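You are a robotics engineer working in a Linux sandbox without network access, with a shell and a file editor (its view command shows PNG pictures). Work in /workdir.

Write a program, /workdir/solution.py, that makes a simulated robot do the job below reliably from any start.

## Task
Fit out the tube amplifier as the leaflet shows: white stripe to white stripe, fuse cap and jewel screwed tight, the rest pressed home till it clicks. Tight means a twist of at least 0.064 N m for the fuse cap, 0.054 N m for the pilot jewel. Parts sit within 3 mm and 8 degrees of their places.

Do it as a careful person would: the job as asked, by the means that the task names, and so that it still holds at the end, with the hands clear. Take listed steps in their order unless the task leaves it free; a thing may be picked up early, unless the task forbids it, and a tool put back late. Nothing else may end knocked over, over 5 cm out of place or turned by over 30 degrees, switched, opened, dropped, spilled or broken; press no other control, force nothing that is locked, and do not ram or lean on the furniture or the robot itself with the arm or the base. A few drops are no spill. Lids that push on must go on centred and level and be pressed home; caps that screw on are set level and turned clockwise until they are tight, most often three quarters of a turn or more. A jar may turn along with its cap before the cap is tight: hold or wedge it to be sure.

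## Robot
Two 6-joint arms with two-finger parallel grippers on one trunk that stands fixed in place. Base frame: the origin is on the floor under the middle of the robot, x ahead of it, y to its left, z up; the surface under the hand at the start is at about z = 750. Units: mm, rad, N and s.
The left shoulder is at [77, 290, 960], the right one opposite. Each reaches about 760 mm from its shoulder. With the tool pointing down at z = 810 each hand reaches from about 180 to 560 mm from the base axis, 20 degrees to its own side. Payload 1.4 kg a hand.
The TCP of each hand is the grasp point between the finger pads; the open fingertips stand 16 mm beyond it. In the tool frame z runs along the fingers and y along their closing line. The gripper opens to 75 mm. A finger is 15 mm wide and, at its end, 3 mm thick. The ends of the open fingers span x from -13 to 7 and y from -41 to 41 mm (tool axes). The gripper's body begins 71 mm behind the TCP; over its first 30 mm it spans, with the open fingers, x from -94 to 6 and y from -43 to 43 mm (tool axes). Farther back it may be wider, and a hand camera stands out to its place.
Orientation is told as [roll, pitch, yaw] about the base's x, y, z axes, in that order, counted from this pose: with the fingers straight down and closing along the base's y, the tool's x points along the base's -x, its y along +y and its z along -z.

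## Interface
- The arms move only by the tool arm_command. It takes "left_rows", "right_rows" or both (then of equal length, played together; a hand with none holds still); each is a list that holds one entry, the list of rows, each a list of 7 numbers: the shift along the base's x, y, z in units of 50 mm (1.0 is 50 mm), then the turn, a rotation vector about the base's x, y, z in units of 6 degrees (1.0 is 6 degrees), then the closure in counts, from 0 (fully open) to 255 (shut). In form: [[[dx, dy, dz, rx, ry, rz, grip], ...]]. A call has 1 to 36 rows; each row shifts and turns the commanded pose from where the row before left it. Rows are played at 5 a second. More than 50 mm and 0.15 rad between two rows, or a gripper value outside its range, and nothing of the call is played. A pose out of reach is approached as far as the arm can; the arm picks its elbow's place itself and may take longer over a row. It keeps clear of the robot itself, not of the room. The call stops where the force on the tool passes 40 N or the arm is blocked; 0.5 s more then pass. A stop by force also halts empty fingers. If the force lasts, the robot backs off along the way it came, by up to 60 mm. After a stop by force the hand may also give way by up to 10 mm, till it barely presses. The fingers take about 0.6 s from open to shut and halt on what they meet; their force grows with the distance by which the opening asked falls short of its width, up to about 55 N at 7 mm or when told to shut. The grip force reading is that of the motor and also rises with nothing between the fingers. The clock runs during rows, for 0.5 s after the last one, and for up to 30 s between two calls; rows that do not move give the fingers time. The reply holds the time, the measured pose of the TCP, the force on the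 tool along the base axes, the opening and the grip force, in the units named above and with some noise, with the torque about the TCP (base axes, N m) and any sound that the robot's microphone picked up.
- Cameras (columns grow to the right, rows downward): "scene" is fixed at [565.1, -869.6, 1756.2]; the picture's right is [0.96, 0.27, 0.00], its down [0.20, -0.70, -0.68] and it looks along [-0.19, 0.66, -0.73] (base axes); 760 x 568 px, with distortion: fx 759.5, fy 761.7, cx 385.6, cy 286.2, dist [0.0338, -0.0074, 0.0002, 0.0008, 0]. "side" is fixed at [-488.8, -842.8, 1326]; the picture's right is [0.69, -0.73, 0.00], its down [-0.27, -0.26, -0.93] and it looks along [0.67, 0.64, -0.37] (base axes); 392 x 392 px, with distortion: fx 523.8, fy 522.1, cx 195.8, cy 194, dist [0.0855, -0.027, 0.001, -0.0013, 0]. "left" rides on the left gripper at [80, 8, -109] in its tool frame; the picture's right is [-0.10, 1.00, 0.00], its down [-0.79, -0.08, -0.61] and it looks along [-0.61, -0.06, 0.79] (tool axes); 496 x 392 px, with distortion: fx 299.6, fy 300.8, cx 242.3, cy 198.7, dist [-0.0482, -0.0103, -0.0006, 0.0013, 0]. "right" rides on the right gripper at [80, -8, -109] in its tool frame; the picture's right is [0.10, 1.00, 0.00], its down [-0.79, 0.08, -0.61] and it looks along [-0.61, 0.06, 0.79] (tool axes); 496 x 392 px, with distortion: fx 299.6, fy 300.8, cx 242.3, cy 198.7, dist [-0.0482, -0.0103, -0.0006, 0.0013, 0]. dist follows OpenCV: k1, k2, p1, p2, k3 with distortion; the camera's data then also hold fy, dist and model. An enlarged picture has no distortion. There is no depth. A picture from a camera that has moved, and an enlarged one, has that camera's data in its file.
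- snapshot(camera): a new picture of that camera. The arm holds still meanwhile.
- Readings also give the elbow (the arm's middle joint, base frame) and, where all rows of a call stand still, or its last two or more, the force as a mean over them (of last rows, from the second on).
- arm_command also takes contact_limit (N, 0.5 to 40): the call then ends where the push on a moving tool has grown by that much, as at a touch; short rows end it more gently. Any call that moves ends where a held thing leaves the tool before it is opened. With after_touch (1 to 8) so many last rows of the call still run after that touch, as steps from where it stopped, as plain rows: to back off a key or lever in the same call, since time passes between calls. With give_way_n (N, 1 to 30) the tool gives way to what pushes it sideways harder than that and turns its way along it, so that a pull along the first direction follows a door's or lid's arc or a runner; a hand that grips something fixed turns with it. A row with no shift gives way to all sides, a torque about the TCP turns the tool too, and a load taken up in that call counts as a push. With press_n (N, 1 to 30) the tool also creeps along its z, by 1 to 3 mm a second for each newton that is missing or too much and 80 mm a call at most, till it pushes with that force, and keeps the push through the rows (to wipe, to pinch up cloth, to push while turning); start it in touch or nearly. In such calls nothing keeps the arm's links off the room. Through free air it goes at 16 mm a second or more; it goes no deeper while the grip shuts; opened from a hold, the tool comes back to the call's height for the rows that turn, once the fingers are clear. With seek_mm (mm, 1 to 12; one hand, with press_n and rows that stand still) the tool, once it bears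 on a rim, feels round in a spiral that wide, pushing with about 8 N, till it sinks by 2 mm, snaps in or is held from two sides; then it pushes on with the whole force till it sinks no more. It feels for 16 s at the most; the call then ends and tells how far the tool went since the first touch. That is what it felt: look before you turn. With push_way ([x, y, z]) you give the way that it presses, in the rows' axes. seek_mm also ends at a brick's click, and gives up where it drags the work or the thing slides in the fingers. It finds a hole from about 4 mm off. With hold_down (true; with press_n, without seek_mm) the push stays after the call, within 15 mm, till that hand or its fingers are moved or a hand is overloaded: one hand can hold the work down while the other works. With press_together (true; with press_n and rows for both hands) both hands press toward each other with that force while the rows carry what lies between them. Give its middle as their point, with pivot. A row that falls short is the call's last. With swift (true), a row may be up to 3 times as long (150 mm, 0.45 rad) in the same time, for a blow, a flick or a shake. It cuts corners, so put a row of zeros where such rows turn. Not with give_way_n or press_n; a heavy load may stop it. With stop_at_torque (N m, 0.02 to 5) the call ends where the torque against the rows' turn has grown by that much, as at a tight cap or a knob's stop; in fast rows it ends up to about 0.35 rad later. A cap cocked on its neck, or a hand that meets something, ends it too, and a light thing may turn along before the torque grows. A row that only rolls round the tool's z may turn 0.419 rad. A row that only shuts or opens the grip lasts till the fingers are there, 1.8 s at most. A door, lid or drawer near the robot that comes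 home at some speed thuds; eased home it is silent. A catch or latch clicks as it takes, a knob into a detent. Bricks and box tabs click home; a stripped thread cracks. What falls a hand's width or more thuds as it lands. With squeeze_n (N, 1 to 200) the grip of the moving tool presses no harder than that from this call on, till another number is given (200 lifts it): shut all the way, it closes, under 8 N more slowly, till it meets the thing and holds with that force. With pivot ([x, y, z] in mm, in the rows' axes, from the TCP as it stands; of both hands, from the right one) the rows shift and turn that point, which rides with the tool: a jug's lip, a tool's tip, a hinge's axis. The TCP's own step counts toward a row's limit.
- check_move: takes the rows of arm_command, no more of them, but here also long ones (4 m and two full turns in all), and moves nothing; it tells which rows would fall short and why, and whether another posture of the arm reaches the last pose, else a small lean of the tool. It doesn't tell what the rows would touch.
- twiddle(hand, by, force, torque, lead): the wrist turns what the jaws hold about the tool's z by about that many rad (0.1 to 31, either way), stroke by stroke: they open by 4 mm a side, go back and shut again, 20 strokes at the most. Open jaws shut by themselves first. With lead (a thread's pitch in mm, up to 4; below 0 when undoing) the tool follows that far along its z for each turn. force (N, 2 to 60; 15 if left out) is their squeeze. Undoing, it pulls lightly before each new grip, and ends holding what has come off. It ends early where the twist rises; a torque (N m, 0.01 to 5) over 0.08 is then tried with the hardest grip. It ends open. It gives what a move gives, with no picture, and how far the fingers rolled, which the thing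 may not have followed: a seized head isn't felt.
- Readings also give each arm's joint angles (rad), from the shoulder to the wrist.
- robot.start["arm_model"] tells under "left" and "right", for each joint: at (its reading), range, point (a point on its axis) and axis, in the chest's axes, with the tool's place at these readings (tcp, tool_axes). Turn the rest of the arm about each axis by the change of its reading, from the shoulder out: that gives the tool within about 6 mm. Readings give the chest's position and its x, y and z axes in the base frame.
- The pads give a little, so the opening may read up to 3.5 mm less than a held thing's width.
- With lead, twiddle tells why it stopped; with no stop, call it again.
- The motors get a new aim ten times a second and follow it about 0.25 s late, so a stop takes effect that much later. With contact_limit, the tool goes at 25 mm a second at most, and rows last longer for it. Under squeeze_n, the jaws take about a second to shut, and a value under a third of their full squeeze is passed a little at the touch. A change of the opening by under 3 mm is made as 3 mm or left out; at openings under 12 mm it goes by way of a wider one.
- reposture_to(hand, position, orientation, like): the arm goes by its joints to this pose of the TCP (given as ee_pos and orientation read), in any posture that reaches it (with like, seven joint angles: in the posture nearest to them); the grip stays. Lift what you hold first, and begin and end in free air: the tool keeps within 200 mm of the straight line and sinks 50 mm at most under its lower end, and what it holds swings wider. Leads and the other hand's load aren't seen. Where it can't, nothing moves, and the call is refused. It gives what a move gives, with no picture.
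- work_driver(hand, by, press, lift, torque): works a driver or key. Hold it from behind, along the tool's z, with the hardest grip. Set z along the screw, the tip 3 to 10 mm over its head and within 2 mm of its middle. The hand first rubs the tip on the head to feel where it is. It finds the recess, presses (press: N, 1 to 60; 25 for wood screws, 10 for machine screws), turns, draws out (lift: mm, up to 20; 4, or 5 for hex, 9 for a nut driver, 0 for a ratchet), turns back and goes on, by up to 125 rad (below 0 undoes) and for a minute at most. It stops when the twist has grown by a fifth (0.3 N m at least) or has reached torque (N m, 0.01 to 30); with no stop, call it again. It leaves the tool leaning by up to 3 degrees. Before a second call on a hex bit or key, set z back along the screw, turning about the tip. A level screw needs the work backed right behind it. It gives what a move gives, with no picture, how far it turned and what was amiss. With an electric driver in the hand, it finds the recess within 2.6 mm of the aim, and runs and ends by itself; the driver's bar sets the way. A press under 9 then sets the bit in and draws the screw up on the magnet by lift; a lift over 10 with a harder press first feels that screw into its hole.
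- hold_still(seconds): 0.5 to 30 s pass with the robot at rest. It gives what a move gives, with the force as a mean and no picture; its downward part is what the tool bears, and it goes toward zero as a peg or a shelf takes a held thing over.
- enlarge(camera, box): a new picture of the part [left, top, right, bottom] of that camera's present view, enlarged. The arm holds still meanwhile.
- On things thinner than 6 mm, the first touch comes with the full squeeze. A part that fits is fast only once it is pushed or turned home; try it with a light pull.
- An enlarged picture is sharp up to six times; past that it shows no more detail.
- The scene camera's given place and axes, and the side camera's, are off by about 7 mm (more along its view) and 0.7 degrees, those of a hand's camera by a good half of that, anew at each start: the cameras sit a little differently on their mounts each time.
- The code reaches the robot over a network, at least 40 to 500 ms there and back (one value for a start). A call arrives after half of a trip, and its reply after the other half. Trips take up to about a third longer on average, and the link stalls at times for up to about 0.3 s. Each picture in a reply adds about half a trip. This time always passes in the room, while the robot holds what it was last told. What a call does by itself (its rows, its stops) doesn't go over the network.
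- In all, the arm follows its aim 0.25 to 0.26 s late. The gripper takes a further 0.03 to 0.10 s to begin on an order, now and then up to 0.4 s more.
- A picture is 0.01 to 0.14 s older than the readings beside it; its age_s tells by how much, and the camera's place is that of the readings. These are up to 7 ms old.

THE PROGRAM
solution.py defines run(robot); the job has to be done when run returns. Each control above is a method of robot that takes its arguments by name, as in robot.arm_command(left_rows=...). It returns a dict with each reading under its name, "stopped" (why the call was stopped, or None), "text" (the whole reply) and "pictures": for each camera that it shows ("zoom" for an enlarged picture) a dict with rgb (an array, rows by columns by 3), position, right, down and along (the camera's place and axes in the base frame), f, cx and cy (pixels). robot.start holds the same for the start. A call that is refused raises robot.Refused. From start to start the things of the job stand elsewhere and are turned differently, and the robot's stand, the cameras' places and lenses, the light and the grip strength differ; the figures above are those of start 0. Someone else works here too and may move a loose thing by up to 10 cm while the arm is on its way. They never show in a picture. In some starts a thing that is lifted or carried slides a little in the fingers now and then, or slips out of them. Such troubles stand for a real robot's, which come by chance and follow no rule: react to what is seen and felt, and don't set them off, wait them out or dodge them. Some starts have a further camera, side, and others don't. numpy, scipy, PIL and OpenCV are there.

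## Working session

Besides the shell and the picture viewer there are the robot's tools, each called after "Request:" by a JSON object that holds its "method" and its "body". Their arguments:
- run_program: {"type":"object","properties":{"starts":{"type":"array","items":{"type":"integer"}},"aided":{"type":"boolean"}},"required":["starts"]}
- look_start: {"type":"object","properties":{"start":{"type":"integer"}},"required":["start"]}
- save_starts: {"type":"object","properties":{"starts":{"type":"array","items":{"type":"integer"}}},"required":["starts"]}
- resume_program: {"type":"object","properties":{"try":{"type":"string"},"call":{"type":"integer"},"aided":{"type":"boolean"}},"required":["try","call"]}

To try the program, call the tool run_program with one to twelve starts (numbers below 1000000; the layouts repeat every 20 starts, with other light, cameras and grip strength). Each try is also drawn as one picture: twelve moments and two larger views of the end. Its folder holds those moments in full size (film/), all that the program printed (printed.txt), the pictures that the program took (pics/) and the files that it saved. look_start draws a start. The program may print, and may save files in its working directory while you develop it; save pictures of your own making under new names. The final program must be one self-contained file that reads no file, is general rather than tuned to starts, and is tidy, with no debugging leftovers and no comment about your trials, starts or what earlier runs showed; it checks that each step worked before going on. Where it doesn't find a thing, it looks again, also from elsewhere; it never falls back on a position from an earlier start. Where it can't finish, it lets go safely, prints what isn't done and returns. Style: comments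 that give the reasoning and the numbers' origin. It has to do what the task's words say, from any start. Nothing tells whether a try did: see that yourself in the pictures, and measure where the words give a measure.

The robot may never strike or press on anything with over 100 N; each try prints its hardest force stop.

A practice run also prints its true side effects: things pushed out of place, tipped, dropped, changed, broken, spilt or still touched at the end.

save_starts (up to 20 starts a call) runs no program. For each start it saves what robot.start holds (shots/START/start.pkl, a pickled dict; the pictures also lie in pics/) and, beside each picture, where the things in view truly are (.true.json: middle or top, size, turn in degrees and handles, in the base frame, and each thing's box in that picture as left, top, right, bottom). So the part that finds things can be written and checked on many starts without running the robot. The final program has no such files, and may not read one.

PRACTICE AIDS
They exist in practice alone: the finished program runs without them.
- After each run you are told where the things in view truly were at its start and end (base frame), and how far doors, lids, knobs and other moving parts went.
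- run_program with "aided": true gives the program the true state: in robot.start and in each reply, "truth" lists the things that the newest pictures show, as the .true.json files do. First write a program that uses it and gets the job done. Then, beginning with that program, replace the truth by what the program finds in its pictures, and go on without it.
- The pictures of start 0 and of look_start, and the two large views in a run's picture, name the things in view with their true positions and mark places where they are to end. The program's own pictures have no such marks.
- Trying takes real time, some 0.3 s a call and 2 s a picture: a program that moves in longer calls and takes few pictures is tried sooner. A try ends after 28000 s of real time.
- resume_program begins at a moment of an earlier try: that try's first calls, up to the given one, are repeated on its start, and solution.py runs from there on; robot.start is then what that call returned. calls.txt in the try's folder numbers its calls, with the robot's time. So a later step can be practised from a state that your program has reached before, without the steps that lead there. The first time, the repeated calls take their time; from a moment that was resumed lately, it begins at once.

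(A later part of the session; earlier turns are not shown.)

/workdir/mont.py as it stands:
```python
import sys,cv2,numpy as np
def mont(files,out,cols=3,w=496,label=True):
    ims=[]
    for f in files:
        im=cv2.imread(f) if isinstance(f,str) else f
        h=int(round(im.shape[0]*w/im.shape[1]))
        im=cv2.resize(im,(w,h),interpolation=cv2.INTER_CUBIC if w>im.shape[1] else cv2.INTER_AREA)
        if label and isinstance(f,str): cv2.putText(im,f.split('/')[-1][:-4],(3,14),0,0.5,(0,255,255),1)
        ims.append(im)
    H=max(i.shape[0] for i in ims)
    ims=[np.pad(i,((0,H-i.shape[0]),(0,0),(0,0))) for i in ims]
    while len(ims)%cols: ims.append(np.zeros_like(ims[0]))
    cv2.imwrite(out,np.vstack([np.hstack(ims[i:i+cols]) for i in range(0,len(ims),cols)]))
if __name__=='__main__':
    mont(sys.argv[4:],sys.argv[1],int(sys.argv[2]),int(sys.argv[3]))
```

View /workdir/tmp/a.png

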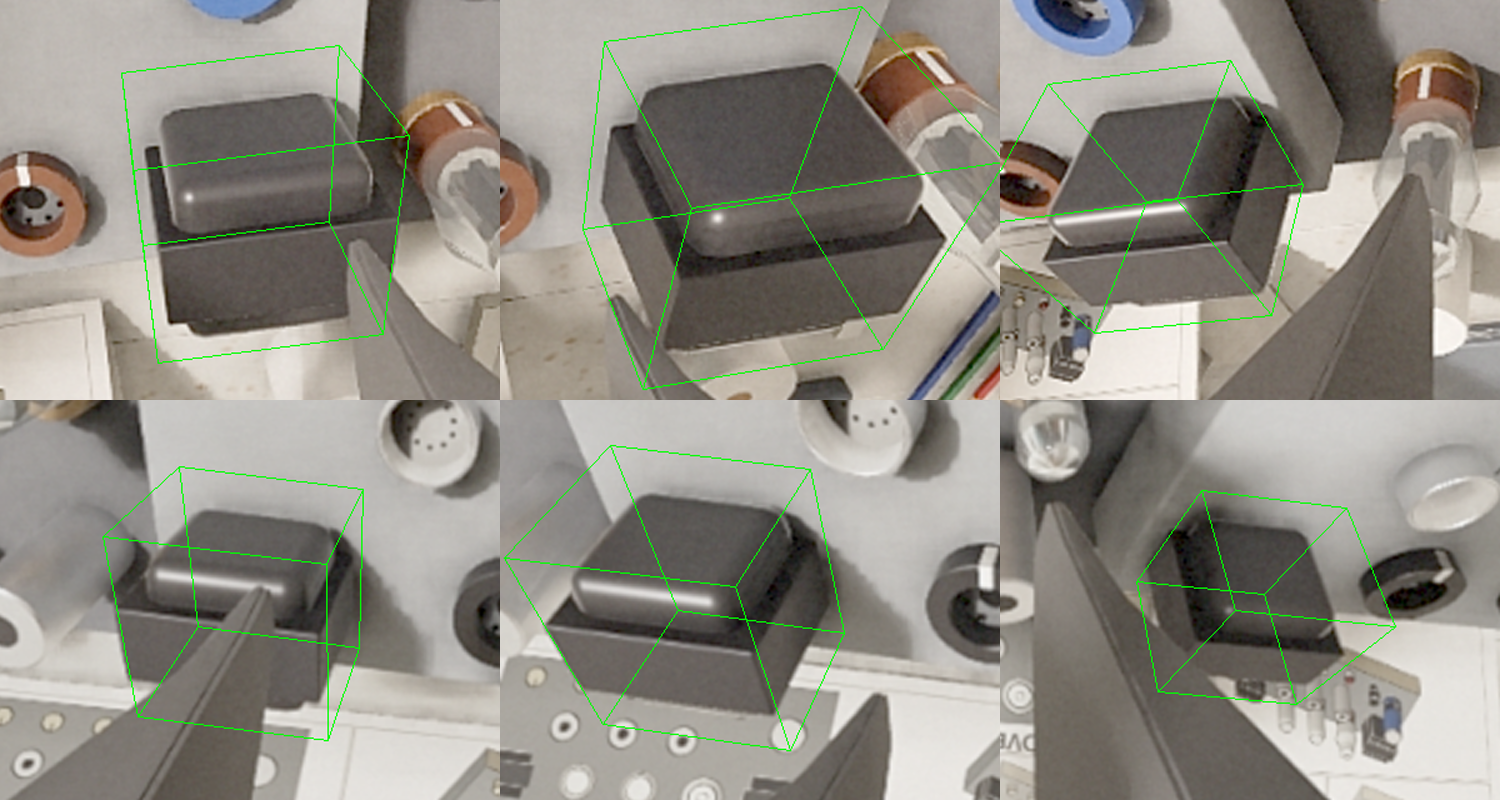

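```bash
cd /workdir; ls; for f in src/*.py; do echo "=== $f"; cat $f; done
```

```text
ba0.py
devlib.py
exp.py
fing.py
kin.py
mont.py
pics
runs
shots
solution.py
src
start0
survey.py
t.py
tmp
=== src/1_geometry.py
"""Fit out the Club 15 tube amplifier in the order of its leaflet."""
from dataclasses import dataclass, field

import cv2
import numpy as np
from scipy.spatial.transform import Rotation

# ---------------------------------------------------------------------------------------------
# Poses are 4 x 4 matrices. A small change is six numbers: a shift (mm) and a turn (rad).
# ---------------------------------------------------------------------------------------------
UP = np.array([0.0, 0.0, 1.0])
FINGERS_DOWN = np.diag([-1.0, 1.0, -1.0])   # the tool's axes at roll, pitch and yaw zero
inv = np.linalg.inv
norm = np.linalg.norm


def turn(vector):
    return Rotation.from_rotvec(vector).as_matrix()


def pose(position=(0, 0, 0), axes=np.eye(3)):
    matrix = np.eye(4)
    matrix[:3, :3], matrix[:3, 3] = axes, position
    return matrix


def moved(matrix, step):
    """The pose shifted, and turned about its own origin; the step is in the parent's axes."""
    return pose(matrix[:3, 3] + step[:3], turn(step[3:]) @ matrix[:3, :3])


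def raised(matrix, height):
    return pose(height * UP) @ matrix


def change(start, end):
    """The step for which moved(start, step) is end."""
    spin = Rotation.from_matrix(end[:3, :3] @ start[:3, :3].T).as_rotvec()
    return np.r_[end[:3, 3] - start[:3, 3], spin]


def carry(matrix, points):
    return np.asarray(points, float) @ matrix[:3, :3].T + matrix[:3, 3]


def spread(shift, spin):
    """A covariance from standard deviations in mm and degrees (one number or three each)."""
    return np.diag(np.r_[np.broadcast_to(shift, 3), np.radians(np.broadcast_to(spin, 3))] ** 2)


def unit(vectors):
    return vectors / np.maximum(norm(vectors, axis=-1, keepdims=True), 1e-9)


class Trouble(Exception):
    """A step did not work, and the reason."""

=== src/2_model.py

# ---------------------------------------------------------------------------------------------
# What the things look like, in mm, measured with the cameras. Only shapes stand here: where
# the chassis and the parts are is found anew in the pictures. The chassis frame has its origin
# under the middle of the chassis, x toward its back, y toward the fuse end and z up.
# ---------------------------------------------------------------------------------------------
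@dataclass
class Shape:
    """A round thing that stands on z = 0."""
    drums: list                                  # (radius, foot, top): the room it takes up
    rims: list                                   # (radius, height): circles that show as edges
    walls: list = field(default_factory=list)    # (radius, foot, top): sides that show as edges

    @property
    def height(self):
        return max(top for _, _, top in self.drums)

    @property
    def radius(self):
        return max(radius for radius, _, _ in self.drums)


def post(radius, height, bore=None):
    rims = [(radius, 0), (radius, height)] + ([(bore, height)] if bore else [])
    return Shape([(radius, 0, height)], rims, [(radius, 0, height)])


@dataclass(eq=False)
class Thing:
    shape: Shape
    pose: np.ndarray


DECK = 45.0                                      # the height of the chassis' top
OCTAL, NOVAL = post(16.85, 10, 10.4), post(12.8, 14, 11.35)
FUSE_HOLDER, LAMP = post(7.4, 22, 3.7), post(5.0, 11)
SHAFT = Shape([(3, 0, 12), (6, 0, 2)], [(2.9, 11.6)], [(2.95, 2, 11.6)])
SOCKETS = {name: Thing(shape, pose((x, y, DECK))) for name, shape, x, y in (
    ("fuse holder", FUSE_HOLDER, -48, 80), ("pilot lamp", LAMP, -56, 26),
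    ("volume", SHAFT, -54, -30), ("treble", SHAFT, -54, -82), ("bass", SHAFT, -54, -134),
    ("V1", NOVAL, -8, -90), ("V2", NOVAL, -8, -30), ("V3", NOVAL, -8, 30),
    ("outer black socket", OCTAL, 44, -62), ("inner black socket", OCTAL, 44, 0),
    ("brown socket", OCTAL, 44, 62), ("blue socket", OCTAL, -26, 130))}
# The chassis and its two transformers, as lowest and highest corner.
BLOCKS = np.array([[(-75, -170, 0), (75, 170, DECK)],
                   [(6, 96, DECK), (68, 162, 106)],
                   [(13, -160, DECK), (66, -108, 92)]], float)
DECK_CORNERS = [(-74.8, -169.7, DECK), (74.7, -169.7, DECK), (74.7, 169.6, DECK), (-74.8, 169.6, DECK)]
BOARD_CORNERS = [(-104.3, -374.2, 0), (104, -374.2, 0), (104, 374.2, 0), (-104.3, 374.2, 0)]

OCTAL_BASE = (15.7, 10.5, 28.3)
SHAPES = {
    "fuse": Shape([(3.15, 0, 32)], [(3.15, 32)], [(3.15, 0, 32)]),
    "fuse cap": Shape([(11.8, 0, 21)], [(11.7, 0), (11.7, 20.1)], [(11.7, 0, 20)]),
    "jewel": Shape([(9.4, 0, 15), (7, 15, 20)], [(9.4, 0)], [(9.4, 0, 15)]),
    "knob": Shape([(10.8, 0, 17)], [(10.55, 17)], []),
    "preamp tube": Shape([(11, 0, 57)], [], [(11, 13, 45)]),
    "shield": Shape([(14.7, 0, 63)], [(14.7, 0), (5.7, 63)], [(14.7, 0, 62)]),
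    "power tube": Shape([(10, 0, 10.5), OCTAL_BASE, (16, 28, 92)], [(15.7, 10.5)], [OCTAL_BASE]),
    "rectifier": Shape([(10, 0, 10.5), OCTAL_BASE, (20, 28, 100)], [(15.7, 10.5)], [OCTAL_BASE]),
    "filter can": Shape([(10, 0, 10.5), OCTAL_BASE, (17.7, 28.3, 80)], [(17.7, 28.3)], [(17.7, 28.3, 79)]),
}
# The wooden rings in which the parts with pins, and the fuse, stand on the board.
RINGS = {"fuse": post(10, 12.7), "preamp tube": post(16, 12.8), "power tube": post(17, 10.5),
         "rectifier": post(17, 10.5), "filter can": post(17, 10.5)}

# One finger in the tool frame, y counted outward from its pad: its slanted far edge and the
# outer side of its straight near edge. These two lines are its outline for the hand camera.
FINGER_FAR = np.array([(5, -0.3, 16), (-5.15, -0.3, 16), (-19.9, 0, 0), (-39.8, 1.5, -22), (-50.5, 2.3, -33)])
FINGER_NEAR = np.array([(6, 3, 15), (6.2, 4.7, 5), (5.5, 7.4, -8), (6.3, 13.4, -25), (5.7, 21.1, -42)])
FINGER_ROOT = np.array([(6, 29, -58), (6, 0, -58), (-94, 2, -58)])
TIP = 16.0                                       # the fingertips' reach beyond the TCP


def circle(radius, height):
    """Points on a level circle, and the circle's direction at each."""
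    angle = np.linspace(0, 2 * np.pi, int(max(16, 2.5 * radius)), endpoint=False)
    out = np.c_[np.cos(angle), np.sin(angle), 0 * angle]
    return radius * out + height * UP, np.cross(UP, out)


def line(corners, pitch):
    """Points along a chain of straight lines, and the direction at each."""
    points, ways = [], []
    for start, end in zip(np.array(corners[:-1], float), np.array(corners[1:], float)):
        count = max(2, int(norm(end - start) / pitch))
        points.append(start + np.outer((np.arange(count) + 0.5) / count, end - start))
        ways.append(np.tile(unit(end - start), (count, 1)))
    return np.vstack(points), np.vstack(ways)


def joined(edges):
    return tuple(np.vstack([np.zeros((0, 3))] + [edge[k] for edge in edges]) for k in (0, 1))


def outline(thing, eye):
    """The edges that a round thing could show to an eye, hidden ones included."""
    edges = [circle(*rim) for rim in thing.shape.rims]
    x, y, _ = carry(inv(thing.pose), eye)
    for radius, foot, top in thing.shape.walls:
        if np.hypot(x, y) > 2.5 * radius:        # from right above, a wall has no outline
            for side in (1, -1):
                angle = np.arctan2(y, x) + side * np.arccos(radius / np.hypot(x, y))
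                rim = radius * np.array([np.cos(angle), np.sin(angle), 0])
                edges.append(line([rim + foot * UP, rim + top * UP], 2.5))
    points, ways = joined(edges)
    return carry(thing.pose, points), ways @ thing.pose[:3, :3].T


def hidden(points, eye, things, blocks=()):
    """Which points lie behind one of the things or blocks. Solids count 0.3 mm smaller, so
    that they don't hide their own edges."""
    covered = np.zeros(len(points), bool)
    for thing in things:
        back = inv(thing.pose)
        start = carry(back, points)
        ray = carry(back, eye) - start + 1e-9
        square, along = (ray[:, :2] ** 2).sum(1), (start[:, :2] * ray[:, :2]).sum(1)
        for radius, foot, top in thing.shape.drums:
            root = along ** 2 - square * ((start[:, :2] ** 2).sum(1) - (radius - 0.3) ** 2)
            half = np.sqrt(np.maximum(root, 0))
            ends = (np.array([[foot + 0.3], [top - 0.3]]) - start[:, 2]) / ray[:, 2]
            enter = np.maximum.reduce([(-along - half) / square, ends.min(0), 0 * half])
            leave = np.minimum.reduce([(-along + half) / square, ends.max(0), 0 * half + 1])
            covered |= leave > enter
    for low, high in blocks:
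        ends = (np.array([low + 0.4, high - 0.4])[:, None] - points) / (eye - points + 1e-9)
        covered |= ends.max(0).min(1) > np.maximum(ends.min(0).max(1), 0)
    return covered


def fingers(points, opening):
    """A finger's points placed on both fingers."""
    return [(points + (0, opening / 2, 0)) * (1, side, 1) for side in (1, -1)]

=== src/3_vision.py

# ---------------------------------------------------------------------------------------------
# Fitting a model's edges to pictures
# ---------------------------------------------------------------------------------------------
class Picture:
    BINS = 8                                     # directions that edges are sorted into

    def __init__(self, shot):
        self.rgb = shot["rgb"].astype(np.float32)
        # The square root evens out the contrast of edges in light and in shadow.
        self.tone = cv2.GaussianBlur(np.sqrt(self.rgb + 4), (0, 0), 0.7)
        self.focal = np.array([shot["f"], shot.get("fy", shot["f"])])
        self.centre = np.array([shot["cx"], shot["cy"]])
        self.dist = shot.get("dist", np.zeros(5))
        self.size = np.array(self.rgb.shape[1::-1])
        axes = Rotation.from_matrix(np.array([shot["right"], shot["down"], shot["along"]]).T)
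        self.told = pose(shot["position"], axes.as_matrix())
        self._distances = None

    def project(self, points):
        """Pixels of points given in the camera's frame."""
        depth = np.maximum(points[..., 2], 5.0)
        x, y = points[..., 0] / depth, points[..., 1] / depth
        square = np.minimum(x * x + y * y, 1.5)  # farther out, the lens formula folds back
        k1, k2, p1, p2, k3 = self.dist
        radial = 1 + square * (k1 + square * (k2 + square * k3))
        bent = np.stack([x * radial + 2 * p1 * x * y + p2 * (square + 2 * x * x),
                         y * radial + p1 * (square + 2 * y * y) + 2 * p2 * x * y], -1)
        return bent * self.focal + self.centre

    def shows(self, pixels, border=4):
        return ((pixels >= border) & (pixels < self.size - border - 1)).all(-1)

    def at(self, layer, pixels):
        index = np.clip(np.rint(pixels).astype(int), 0, self.size - 1)
        return layer[index[..., 1], index[..., 0]]

    def edge_distance(self, pixels, ways):
        """How far each pixel is from an edge that runs its way."""
        if self._distances is None:
            slopes = [cv2.Sobel(self.tone, cv2.CV_32F, dx, 1 - dx) for dx in (1, 0)]
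            best = np.hypot(*slopes).argmax(2)[..., None]
            dx, dy = (np.take_along_axis(slope, best, 2)[..., 0] for slope in slopes)
            edges = cv2.Canny((100 * dx).astype(np.int16), (100 * dy).astype(np.int16),
                              120, 240, L2gradient=True) > 0
            runs = np.arctan2(dx, -dy) * self.BINS / np.pi
            self._distances = np.stack([cv2.distanceTransform(
                (~edges | (abs((runs - k + 4) % self.BINS - 4) > 1)).astype(np.uint8), cv2.DIST_L2, 3)
                for k in range(self.BINS)], -1)
        bins = np.rint(np.arctan2(ways[..., 1], ways[..., 0]) * self.BINS / np.pi).astype(int) % self.BINS
        index = np.clip(np.rint(pixels).astype(int), 0, self.size - 1)
        return np.where(self.shows(pixels), self._distances[index[..., 1], index[..., 0], bins], 99)

    def edge_across(self, pixels, normals, reach):
        """The offset along each normal to the likeliest edge within reach, and its contrast."""
        steps = np.arange(-reach - 1, reach + 1.01, 0.5)
        profile = 0
        for beside in (-1, 0, 1):
            spots = (pixels + beside * normals[:, ::-1] * (1, -1))[:, None] + steps[:, None] * normals[:, None]
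            profile = profile + cv2.remap(self.tone, spots.astype(np.float32), None, cv2.INTER_CUBIC,
                                          borderMode=cv2.BORDER_REPLICATE) / 3
        slope = norm(profile[:, 2:] - profile[:, :-2], axis=2)
        before, here, after, steps = slope[:, :-2], slope[:, 1:-1], slope[:, 2:], steps[2:-2]
        merit = np.where((here > before) & (here >= after), np.minimum(here, 2.0), 0)
        merit *= np.exp(-0.5 * (steps / (0.6 * reach)) ** 2)
        best = np.arange(len(pixels)), merit.argmax(1)
        bend = np.minimum(before[best] - 2 * here[best] + after[best], -1e-6)
        offset = steps[best[1]] + np.clip(0.25 * (before[best] - after[best]) / bend, -0.5, 0.5)
        return offset, np.where(merit[best] > 0, here[best], 0)


@dataclass
class Fit:
    step: np.ndarray           # how the model has to be moved from the guess
    information: np.ndarray    # the inverse covariance that the pictures alone give
    share: float               # the part of the model's edges that the pictures confirm
    count: int                 # how many points of its edges were in view


def mismatch(picture, placings, points, ways, limit):
    """For each placing of the model in the camera's frame, how far its edges lie from those in
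    the picture: 0 on them, 1 at the limit (pixels) or farther."""
    axes, origins = placings[:, :3, :3].transpose(0, 2, 1), placings[:, None, :3, 3]
    pixels = picture.project(points @ axes + origins)
    ahead = picture.project((points + ways) @ axes + origins)
    return np.minimum(picture.edge_distance(pixels, ahead - pixels) / limit, 1).mean(1)


def search(views, guess, covariance):
    """A coarse step for the model. Steps are drawn from what is known of it, and the drawing
    narrows round by round to those that match best."""
    draw = np.random.default_rng(0).multivariate_normal
    mean, width, weight = np.zeros(6), 1.5 * covariance, inv(covariance)
    for limit in (12, 10, 8, 6, 5, 4, 3, 3):
        steps = draw(mean, width, 500, check_valid="ignore")
        placings = np.tile(np.eye(4), (len(steps), 1, 1))
        placings[:, :3, :3], placings[:, :3, 3] = turn(steps[:, 3:]), steps[:, :3]
        cost = 0.002 * ((steps @ weight) * steps).sum(1)
        for picture, points, ways in views:
            thin = slice(None, None, 1 + len(points) // 200)
            cost += mismatch(picture, guess @ placings, points[thin], ways[thin], limit) / len(views)
        best = steps[np.argsort(cost)[:30]]
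        mean, width = best[:10].mean(0), 1.3 * np.cov(best.T) + 0.15 * width
    return mean


def refine(views, guess, covariance, step, reaches):
    """Gauss-Newton steps that pull the model's edges onto those of the pictures."""
    weight = inv(covariance)
    for reach in reaches:
        information, pull, confirmed = np.zeros((6, 6)), np.zeros(6), []
        for picture, points, ways in views:
            arms = points @ turn(step[3:]).T
            spots = arms + step[:3]
            pixels = picture.project(carry(guess, spots))
            slopes = np.stack([picture.project(carry(guess, spots + 0.1 * axis)) - pixels
                               for axis in np.eye(3)], -1) / 0.1
            normals = unit(np.einsum("nij,nj->ni", slopes, ways @ turn(step[3:]).T))[:, ::-1] * (1, -1)
            offset, contrast = picture.edge_across(pixels, normals, reach)
            across = np.einsum("ni,nij->nj", normals, slopes)
            jacobian = np.c_[across, np.cross(arms, across)]
            # Contrast under 0.25 is grain. Edges far from the model's are other things'.
            trust = np.clip((contrast - 0.25) / 0.6, 0, 1) / (1 + (offset / (0.3 * reach)) ** 2)
            information += jacobian.T @ (trust[:, None] * jacobian)
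            pull += jacobian.T @ (trust * offset)
            confirmed += list((contrast > 0.35) & (abs(offset) < 1.0))
        step = step + np.linalg.solve(information + weight, pull - weight @ step)
    return Fit(step, information, float(np.mean(confirmed)), len(confirmed))


def fit(edges_in_view, guess, covariance, coarse=True):
    """Fits a model whose frame is guessed to lie at `guess` in the camera's.

    edges_in_view(placing) lists (picture, points, directions) for a placing of the model. The
    fit starts from the guess and from the coarse search's result, and the better one stands.
    """
    def views_at(step):
        return [view for view in edges_in_view(guess @ moved(np.eye(4), step)) if len(view[1]) >= 6]

    best = Fit(np.zeros(6), np.zeros((6, 6)), 0.0, 0)
    views = views_at(best.step)
    if not views:
        return best
    for step in [best.step] + ([search(views, guess, covariance)] if coarse else []):
        rough = refine(views, guess, covariance, step, (6, 5, 4, 3, 3))
        fine_views = views_at(rough.step)
        if fine_views:
            result = refine(fine_views, guess, covariance, rough.step, (3, 2.5, 2, 2, 2))
            best = max(best, result, key=lambda found: found.share)
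    return best

=== src/4_arm.py

# ---------------------------------------------------------------------------------------------
# The arm's geometry, and how far it stands from where it reads
# ---------------------------------------------------------------------------------------------
class Linkage:
    """One arm as robot.start describes it. Poses are in the base frame."""

    def __init__(self, start, side):
        model = start["arm_model"][side]
        chest = pose(start["chest position"], np.array(start["chest axes"]).T)
        self.joints = [j for j, axis in enumerate(model["axis"]) if any(axis)]
        self.axes = unit(np.array(model["axis"])[self.joints]) @ chest[:3, :3].T
        self.points = carry(chest, model["point"])[self.joints]
        self.rest = np.array(model["at"])[self.joints]
        self.range = np.array(model["range"])[self.joints]
        axes = Rotation.from_matrix(np.array(model["tool_axes"]).T).as_matrix()
        self.tool = chest @ pose(model["tcp"], axes)

    def forward(self, angles):
        """The tool's pose, its change with each joint, and a point on each joint's axis."""
        chain, axes, points = np.eye(4), [], []
        for axis, point, spin in zip(self.axes, self.points, turn(self.axes * (angles - self.rest)[:, None])):
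            axes.append(chain[:3, :3] @ axis)
            points.append(carry(chain, point))
            chain = chain @ pose(point - spin @ point, spin)
        tool = chain @ self.tool
        return tool, np.c_[np.cross(axes, tool[:3, 3] - points), axes].T, np.array(points)

    def solve(self, target):
        """Joint angles for a pose, and the room (rad) that the tightest joint has left."""
        angles, scale = self.rest.copy(), np.array([1, 1, 1, 200, 200, 200])   # a hand is 200 mm long
        for _ in range(40):
            tool, jacobian, _ = self.forward(angles)
            miss, jacobian = scale * change(tool, target), scale[:, None] * jacobian
            if norm(miss) < 0.2:
                return angles, min((angles - self.range[:, 0]).min(), (self.range[:, 1] - angles).min())
            step = np.linalg.solve(jacobian.T @ jacobian + 25 * np.eye(6), jacobian.T @ miss)
            angles = angles + step * min(1, 0.4 / abs(step).max())
        return angles, -1.0


class PoseError:
    """Learns the step from the tool's pose as read to its pose as seen.

    A Gaussian process: most of the step comes from the joints' zero points and from sag, which
    hold for all postures; the rest changes slowly with posture, or from move to move (play).
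    """
    ZERO, SAG = 0.035, 0.02          # rad: the readings are off by 2 to 6 degrees in all
    CHASSIS = np.diag([8, 8, 8, 0, 0, 0.03])     # how far off its first placing may be
    SLOW, SPAN = spread(1.5, 0.4), 0.6           # the part that changes over so many rad
    PLAY = spread(0.5, 0.15)

    def __init__(self, linkage):
        self.linkage = linkage
        self.looks = []              # (angles, causes, step, covariance)
        self._solved = None

    def causes(self, angles):
        tool, jacobian, points = self.linkage.forward(angles)
        # A joint sags with the lever of the hand's weight about it; 300 mm is a usual lever.
        levers = (np.cross(jacobian[3:].T, (tool[:3, 3] + points[-1]) / 2 - points) @ UP) / 300
        chassis = self.CHASSIS.copy()
        chassis[:3, 5] = chassis[5, 5] * np.cross(UP, tool[:3, 3] - self.linkage.tool[:3, 3])
        return np.c_[self.ZERO * jacobian, self.SAG * jacobian * levers, chassis]

    def shared(self, angles, causes):
        """The covariance between the step at these angles and the step at each look."""
        return np.hstack([np.zeros((6, 0))] + [
            causes @ look[1].T + self.SLOW * np.exp(-0.5 * (norm(angles - look[0]) / self.SPAN) ** 2)
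            for look in self.looks])

    def add(self, angles, step, covariance):
        # A look in nearly the same posture replaces the older one.
        self.looks = [look for look in self.looks if norm(look[0] - angles) > 0.05][-59:]
        self.looks.append((angles, self.causes(angles), step, covariance))
        table = np.vstack([self.shared(*look[:2]) for look in self.looks])
        for k, look in enumerate(self.looks):
            table[6 * k:6 * k + 6, 6 * k:6 * k + 6] += look[3] + self.PLAY
        self._solved = inv(table)

    def predict(self, angles):
        """The step to expect at these joint angles, and its covariance."""
        causes = self.causes(angles)
        covariance = causes @ causes.T + self.SLOW + self.PLAY
        if not self.looks:
            return np.zeros(6), covariance
        shared = self.shared(angles, causes)
        gain = shared @ self._solved
        return gain @ np.concatenate([look[2] for look in self.looks]), covariance - gain @ shared.T
```

```bash
cd /workdir; cat devlib.py; echo ------; cat exp.py; echo ------; cat fing.py; ls runs runs/*10 | head -60
```

```text
import numpy as np, pickle, time
from scipy.spatial.transform import Rotation as Rot
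LOG=[]
def rpy2R(o): return Rot.from_euler('xyz',o).as_matrix()
class Dev:
    def __init__(s,robot):
        s.robot=robot; s.r=robot.start; s.grip={'left':0,'right':0}; s.log=[]
    def pose(s,h): return np.array(s.r[h+'_ee_pos']), rpy2R(s.r[h+'_orientation'])
    def call(s,name,**kw):
        r=getattr(s.robot,name)(**kw)
        if 'left_ee_pos' in r: s.r=r
        s.log.append((name,kw,r)); return r
    def rows(s,h,d,w=(0,0,0),speed=40,n=None,tail=0):
        d=np.array(d,float);w=np.array(w,float)
        n=n or max(1,int(np.ceil(max(np.linalg.norm(d)/speed,np.linalg.norm(w)/0.12))))
        return [[*(d/50/n),*(w/np.radians(6)/n),s.grip[h]]]*n+[[0,0,0,0,0,0,s.grip[h]]]*tail
    def shift(s,h,d,w=(0,0,0),speed=40,n=None,tail=0,**kw):
        rows=[[float(x) for x in r] for r in s.rows(h,d,w,speed,n,tail)]
        return s.call('arm_command',**{h+'_rows':[rows]},**kw)
    def goto(s,h,p,o=(0,0,0),it=1,verbose=True,**kw):
        for i in range(it):
            p0,R0=s.pose(h)
            w=Rot.from_matrix(rpy2R(o)@R0.T).as_rotvec()
            r=s.shift(h,np.array(p)-p0,w,**kw)
            if verbose: s.show(h,f'goto{i} err {np.round(np.array(r[h+"_ee_pos"])-p,1)}')
        return r
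    def show(s,h,tag=''):
        r=s.r
        print(tag,'t',r['time_s'],r[h+'_ee_pos'],r[h+'_orientation'],'F',r[h+'_force'],'T',r[h+'_wrist_torque'],'op',r[h+'_opening'],r[h+'_gripper_force'],r['stopped'] or '')
    def save(s,name='log.pkl'): pickle.dump(s.log,open(name,'wb'))
------
def run(robot):
    d=Dev(robot)
    def zoomat(cam,P,half):
        p=d.call('snapshot',camera=cam)['pictures'][cam];q=np.array([p['right'],p['down'],p['along']])@(np.array(P)-p['position'])
        u,v=p['f']*q[0]/q[2]+p['cx'],p['f']*q[1]/q[2]+p['cy']
        d.call('enlarge',camera=cam,box=[int(u-half*1.265),int(v-half),int(u+half*1.265),int(v+half)])
    d.grip['right']=120;d.grip['left']=0
    d.goto('left',[330,200,960],[0,-0.6,-1.3])
    d.goto('right',[320,-100,900],[0,0,0])
    d.goto('left',[335,30,915],[0,-0.9,-1.57])
    zoomat('left',[340,-100,930],70)
    zoomat('left',[325,-100,905],35)
    d.goto('left',[335,120,915],[0,-0.9,-1.57])
    d.goto('right',[320,-100,900],[0,0,1.2])
    d.goto('left',[320,60,915],[0,-0.9,-1.57])
    zoomat('left',[320,-100,930],70)
    zoomat('left',[320,-100,905],35)
    d.save()
------
import pickle,numpy as np,cv2
from survey import Cam,search
from scipy.spatial.transform import Rotation as Rot
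np.set_printoptions(precision=2,suppress=True,linewidth=170)
def nominal(p,h):
    s=1 if h=='left' else -1
    q=dict(p);q['position']=[80,8*s,-109.2];q['right']=[-.0975*s,.9952,0];q['down']=[-.7868,-.0771*s,-.6123];q['along']=[-.6094,-.0596*s,.7906];return q
G=[]
for s in range(20):
    d=pickle.load(open(f'shots/{s}/start.pkl','rb'))
    for h in ('left','right'): G.append([(Cam(nominal(d['pictures'][h],h)),75.)])
L=pickle.load(open('runs/006_start10/log.pkl','rb'));i0=[i for i,l in enumerate(L) if l[0]=='snapshot'][:10]
for n,i in enumerate(i0):
    h=L[i][1]['camera'];w=L[i-1][2][h+'_opening']
    if w>1: G[20+(h=='right')]+=[(Cam(nominal(L[i][2]['pictures'][h],h)),w),(Cam(nominal(L[i+1][2]['pictures']['zoom'],h)),w)]
# curves: list of control points (x, y, z)
far=np.array([(5.,0,16),(-4,0,16),(-19,0,0),(-39,0,-22),(-55,0,-33)]);out=np.array([(6,3,15.),(6,5.5,5),(6,8.5,-8),(6,14,-25),(6,21,-42)])
X=np.r_[far.ravel(),out.ravel()];X0=X.copy();N=len(X)
def samp(w):
    P=[];T=[];M=[];S=[]
    for sg in (1,-1):
        F=np.diag([1,sg,1.])
        for o,n,pol in ((0,5,1),(15,5,-1)):
            c=X[o:o+3*n].reshape(-1,3)
            for k in range(n-1):
                m=max(3,int(np.linalg.norm(c[k+1]-c[k])/2))
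                for t in (np.arange(m)+.5)/m:
                    P.append(F@(c[k]+t*(c[k+1]-c[k])+[0,w/2,0]));T.append(F@(c[k+1]-c[k]));mm=np.zeros((3,N));mm[:,o+3*k:o+3*k+3]=(1-t)*F;mm[:,o+3*k+3:o+3*k+6]=t*F;M.append(mm);S.append(pol*sg)
    T=np.array(T);return np.array(P),T/np.linalg.norm(T,axis=1)[:,None],np.array(M),np.array(S)
D=np.zeros((len(G),6))
for i,g in enumerate(G):
    cam=g[0][0];P,T,M,S=samp(75);gray=cam.im.mean(2);best=None
    uv=cam.proj(P);t=cam.proj(P+.1*T)-uv;n=np.c_[-t[:,1],t[:,0]]/np.linalg.norm(t,axis=1)[:,None]*S[:,None]
    for dx in range(-9,10):
        for dy in range(-9,10):
            cam.set(np.array([dx,dy,0,0,0,0.]));uv=cam.proj(P);a=np.clip((uv+2*n).round().astype(int),0,[495,391]);b=np.clip((uv-2*n).round().astype(int),0,[495,391])
            sc=np.clip(gray[a[:,1],a[:,0]]-gray[b[:,1],b[:,0]],-2,2).sum()
            if best is None or sc>best[0]: best=(sc,dx,dy)
    D[i,:2]=best[1:]
print(D[:,:2].T)
for rng in [8]*5+[5]*8+[3]*15:
    H=np.zeros((N+6*len(G),)*2);gg=np.zeros(len(H));rr=[]
    for i,g in enumerate(G):
        for cam,w in g:
            cam.set(D[i]);P,T,M,S=samp(w);uv=cam.proj(P);ok=(uv>4).all(1)&(uv<[490,384]).all(1);P,T,M=P[ok],T[ok],M[ok]
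            uv,n,off,mag=search(cam,P,T,rng)
            J3=np.stack([((cam.proj(P+.01*e)-uv)*n).sum(1)/.01 for e in np.eye(3)],1)
            J=np.c_[np.einsum('ij,ijk->ik',J3,M),-J3,-np.cross(P-cam.C,J3)];wt=4*np.clip((mag-.25)/.6,0,1)/(1+(off/(.3*rng))**2)
            idx=np.r_[np.arange(N),N+6*i+np.arange(6)];H[np.ix_(idx,idx)]+=J.T@(wt[:,None]*J);gg[idx]+=J.T@(wt*off);rr+=list(abs(off[mag>.5]))
        pw=np.array([1/9.]*3+[1/.006**2]*3);k=N+6*i+np.arange(6);H[k,k]+=pw;gg[k]-=pw*D[i]
    pw=np.full(N,1.);pw[[2,5,8,11,14,17,20,23,26,29]]=1e4;pw[[15,0]]=1e4;pw[[1,4]]=1e2
    H[np.arange(N),np.arange(N)]+=pw;gg[:N]-=pw*(X-X0)
    x=np.linalg.solve(H,gg);X+=x[:N];D+=x[N:].reshape(-1,6)
print(np.median(rr));print(X.reshape(-1,3));E=np.c_[D[:,:3],np.degrees(D[:,3:])];print(E.mean(0),E.std(0));print(E[:8],E[20:22])
ims=[]
for i,j in ((21,2),(21,6),(20,2),(20,8),(0,0),(3,0)):
    cam,w=G[i][j];cam.set(D[i]);im=cam.p['rgb'][...,::-1].copy()
    for u in cam.proj(samp(w)[0]): cv2.circle(im,tuple(np.round(u*16).astype(int)),10,(0,255,0),-1,cv2.LINE_AA,4)
    ims.append(im)
from mont import mont;mont(ims,'tmp/a.png',3,496)
runs:
002_start11
003_start8
004_start10
005_start10
006_start10
007_start10

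runs/004_start10:
calls.txt
film
film.png
log.pkl
pics
printed.txt
solution.py

runs/005_start10:
calls.txt
film
film.png
log.pkl
pics
printed.txt
solution.py

runs/006_start10:
calls.txt
film
film.png
log.pkl
pics
printed.txt
solution.py

runs/007_start10:
calls.txt
film
film.png
log.pkl
pics
printed.txt
solution.py
```

View /workdir/start0/pics/000_scene.png

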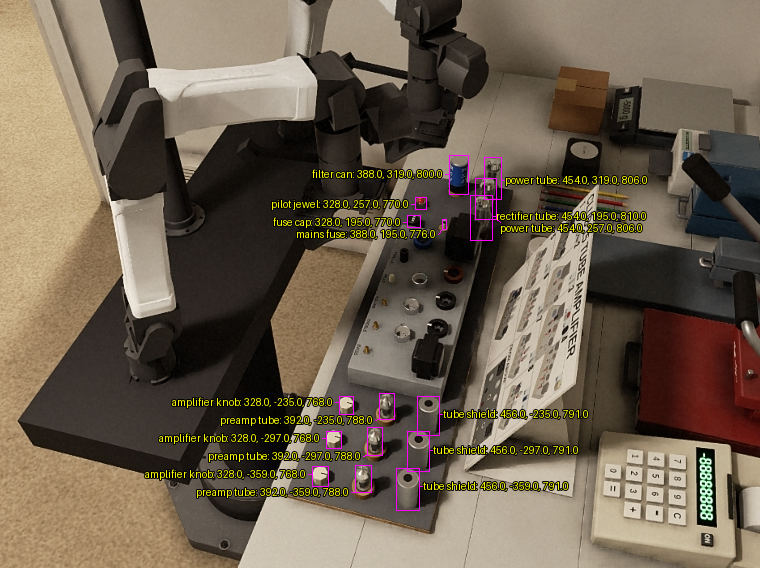

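```bash
cd /workdir; cat survey.py | head -80; ls runs/005_start10/pics | head -30; cat runs/005_start10/calls.txt | head -20; cat mont.py
```

```text
"""dev tool: bundle adjustment of the bench geometry on edges"""
import numpy as np, pickle, cv2, sys, os
from scipy.spatial.transform import Rotation as Rot
from scipy.ndimage import map_coordinates
np.set_printoptions(precision=2,suppress=True,linewidth=160)
V=dict(zm=760,zc=804,x0=318,x1=458,y0=-190,y1=150,mx0=287,mx1=495,my0=-400,my1=355,
 zo=817,ro=17.5,rio=10.5,zn=822,rn=13,rin=11.5,zf=829,rf=6.5,rif=3.5,zp=819,rp=5,zs=816,rs=3,
 O1x=434.5,O1y=-82,O2x=434.5,O2y=-20,Rex=434.5,Rey=42,blx=365,bly=110,V1x=383,V1y=-110,V2x=383,V2y=-50,V3x=383,V3y=10,
 fux=343,fuy=59,pix=336,piy=5,s1x=338,s1y=-154,s2x=338,s2y=-102,s3x=338,s3y=-50,
 rsh=14.5,zsh=823,rsht=13.8,rhole=5.5,rph=15,riph=11.5,zph=772,rfh=9,zfh=772,roh=17,zoh=768,rcan=17.5,zcan=840,rcant=16.5,zcb=788,rcap=11.7,zcap=781,rob=16,zob=788,rkn=10.5,zkn=777,rj=9.5,zj=775)
FIXED={'zm'}
if os.path.exists('tmp/V.pkl'): V.update(pickle.load(open('tmp/V.pkl','rb')))
def val(a): return V[a] if isinstance(a,str) else a
def model():
    cyl=[];circ=[];sil=[];lines=[]
    def C(x,y,r,z0,z1,top=True,bot=False,side=True):
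        cyl.append((x,y,r,z0,z1))
        if top: circ.append((x,y,r,z1))
        if bot: circ.append((x,y,r,z0))
        if side: sil.append((x,y,r,z0,z1))
    for n in ('O1','O2','Re','bl'): C(n+'x',n+'y','ro','zc','zo',bot=True); circ.append((n+'x',n+'y','rio','zo'))
    for n in ('V1','V2','V3'): C(n+'x',n+'y','rn','zc','zn',bot=True); circ.append((n+'x',n+'y','rin','zn'))
    C('fux','fuy','rf','zc','zf',bot=True); circ.append(('fux','fuy','rif','zf'))
    C('pix','piy','rp','zc','zp',bot=True)
    for n in ('s1','s2','s3'): C(n+'x',n+'y','rs',807,'zs')
    for y in (-235,-297,-359):
        C(456,y,'rsh',760,822,top=False,bot=True); circ.append((456,y,'rhole',823))
        C(392,y,'rph',760,'zph',bot=True); cyl.append((392,y,11.3,760,815))
        C(328,y,'rkn',760,777,side=False)
    C(388,195,'rfh',760,'zfh',bot=True); C(388,195,3.15,772,792)
    C(328,195,'rcap',760,'zcap',bot=True); C(328,257,'rj',760,'zj',bot=True,top=False); cyl.append((328,257,7,760,780))
    for x,y in ((454,195),(454,257),(454,319),(388,319)):
        C(x,y,'roh',760,'zoh',bot=True)
        if x>400: C(x,y,'rob','zoh','zob',top=False); cyl.append((x,y,20 if y<200 else 16,790,850))
    C(388,319,'rcan','zcb',839,top=False,bot=True)
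    for a,b in ((('x0','y0','zc'),('x0','y1','zc')),(('x0','y0','zc'),('x1','y0','zc')),(('x0','y1','zc'),('x1','y1','zc')),(('x1','y0','zc'),('x1','y1','zc')),
                (('mx0','my0','zm'),('mx0','my1','zm')),(('mx0','my0','zm'),('mx1','my0','zm')),(('mx0','my1','zm'),('mx1','my1','zm')),(('mx1','my0','zm'),('mx1','my1','zm'))): lines.append((a,b))
    boxes=[((V['x0'],V['y0'],760),(V['x1'],V['y1'],V['zc'])),((398,76,800),(460,142,866)),((405,-180,800),(458,-128,852))]
    return cyl,circ,sil,lines,boxes
class Cam:
    def __init__(s,p,hand=None):
        s.p=p;s.R0=np.array([p['right'],p['down'],p['along']]).T;u,_,v=np.linalg.svd(s.R0);s.R0=u@v;s.C0=np.array(p['position'],float);s.hand=hand
        s.f=np.array([p['f'],p.get('fy',p['f'])]);s.c=np.array([p['cx'],p['cy']]);s.k=p.get('dist',np.zeros(5))
        s.im=cv2.GaussianBlur(np.sqrt(p['rgb'].astype(np.float32)+4),(0,0),0.7);s.set(np.zeros(6))
    def set(s,d): s.R=Rot.from_rotvec(d[3:]).as_matrix()@s.R0;s.C=s.C0+d[:3]
    def proj(s,P):
        q=(P-s.C)@s.R;z=np.maximum(q[:,2],1);x,y=q[:,0]/z,q[:,1]/z;r2=np.minimum(x*x+y*y,1.5);k1,k2,p1,p2,k3=s.k
        g=1+k1*r2+k2*r2*r2
        return np.c_[x*g+2*p1*x*y+p2*(r2+2*x*x),y*g+p1*(r2+2*y*y)+2*p2*x*y]*s.f+s.c
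def hidden(C,P,cyl,boxes):
    d=C-P;d/=np.linalg.norm(d,axis=1)[:,None];h=np.zeros(len(P),bool)
    for c in cyl:
        x,y,r,z0,z1=map(val,c);r-=0.3;z1-=0.3
        o=P[:,:2]-[x,y];a=(d[:,:2]**2).sum(1);b=(o*d[:,:2]).sum(1);D=b*b-a*((o*o).sum(1)-r*r);sq=np.sqrt(np.maximum(D,0))
        t0=np.maximum(np.maximum((-b-sq)/a,(z0-P[:,2])/d[:,2]),0);t1=np.minimum((-b+sq)/a,(z1-P[:,2])/d[:,2])
        h|=(D>0)&(t1>t0)
    for lo,hi in boxes:
        a=(np.array(lo)+.3-P)/d;b=(np.array(hi)-.3-P)/d
        h|=np.maximum(np.minimum(a,b).max(1),0)<np.maximum(a,b).min(1)
    return h
FM={'right':np.array([(0,290),(150,150),(162,150),(152,250),(148,305),(225,312),(225,355),(305,355),(303,200),(312,165),(325,168),(460,315),(410,392),(0,392)]),
    'left':np.array([(496,300),(335,165),(315,160),(318,250),(325,308),(248,312),(248,350),(178,350),(178,200),(175,168),(160,172),(40,312),(85,392),(496,392)])}
def samples(cam,names):
    cyl,circ,sil,lines,boxes=model();ix={n:i for i,n in enumerate(names)}
    P=[];T=[];M=[]
    def add(p,t,terms):
        m=np.zeros((len(p),3,len(names)))
        for n,co in terms:
            if isinstance(n,str) and n in ix: m[:,:,ix[n]]+=co
        P.append(p);T.append(t);M.append(m)
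    E=np.eye(3)
    for x,y,r,z in circ:
        th=np.linspace(0,2*np.pi,int(max(14,val(r)*2.5)),endpoint=False);u=np.c_[np.cos(th),np.sin(th),0*th]
        add(np.array([val(x),val(y),val(z)])+val(r)*u,np.c_[-u[:,1],u[:,0],u[:,2]],[(x,E[0]),(y,E[1]),(z,E[2]),(r,u)])
    for x,y,r,z0,z1 in sil:
        o=cam.C[:2]-[val(x),val(y)];D=np.linalg.norm(o)
        if D<2.5*val(r): continue
        for sg in (1,-1):
            th=np.arctan2(o[1],o[0])+sg*np.arccos(val(r)/D);u=np.array([np.cos(th),np.sin(th),0])
            zz=np.arange(val(z0)+2,val(z1)-1,3.)
000_left.json
000_left.png
000_right.json
000_right.png
000_scene.json
000_scene.png
000_side.json
000_side.png
005_right.json
005_right.png
006_zoom.json
006_zoom.png
007_zoom.json
007_zoom.png
008_zoom.json
008_zoom.png
012_right.json
012_right.png
013_zoom.json
013_zoom.png
014_zoom.json
014_zoom.png
015_zoom.json
015_zoom.png
019_right.json
019_right.png
020_zoom.json
020_zoom.png
021_zoom.json
021_zoom.png
1 1.7 s arm_command
2 3.7 s arm_command
3 5.2 s hold_still
4 5.6 s snapshot
5 6.3 s enlarge
6 6.9 s enlarge
7 7.6 s enlarge
8 9.3 s arm_command
9 10.8 s hold_still
10 11.3 s snapshot
11 11.9 s enlarge
12 12.6 s enlarge
13 13.2 s enlarge
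14 14.9 s arm_command
15 16.5 s hold_still
16 17.0 s snapshot
17 17.6 s enlarge
18 18.3 s enlarge
19 18.9 s enlarge
20 20.7 s arm_command
import sys,cv2,numpy as np
def mont(files,out,cols=3,w=496,label=True):
    ims=[]
    for f in files:
        im=cv2.imread(f) if isinstance(f,str) else f
        h=int(round(im.shape[0]*w/im.shape[1]))
        im=cv2.resize(im,(w,h),interpolation=cv2.INTER_CUBIC if w>im.shape[1] else cv2.INTER_AREA)
        if label and isinstance(f,str): cv2.putText(im,f.split('/')[-1][:-4],(3,14),0,0.5,(0,255,255),1)
        ims.append(im)
    H=max(i.shape[0] for i in ims)
    ims=[np.pad(i,((0,H-i.shape[0]),(0,0),(0,0))) for i in ims]
    while len(ims)%cols: ims.append(np.zeros_like(ims[0]))
    cv2.imwrite(out,np.vstack([np.hstack(ims[i:i+cols]) for i in range(0,len(ims),cols)]))
if __name__=='__main__':
    mont(sys.argv[4:],sys.argv[1],int(sys.argv[2]),int(sys.argv[3]))
```

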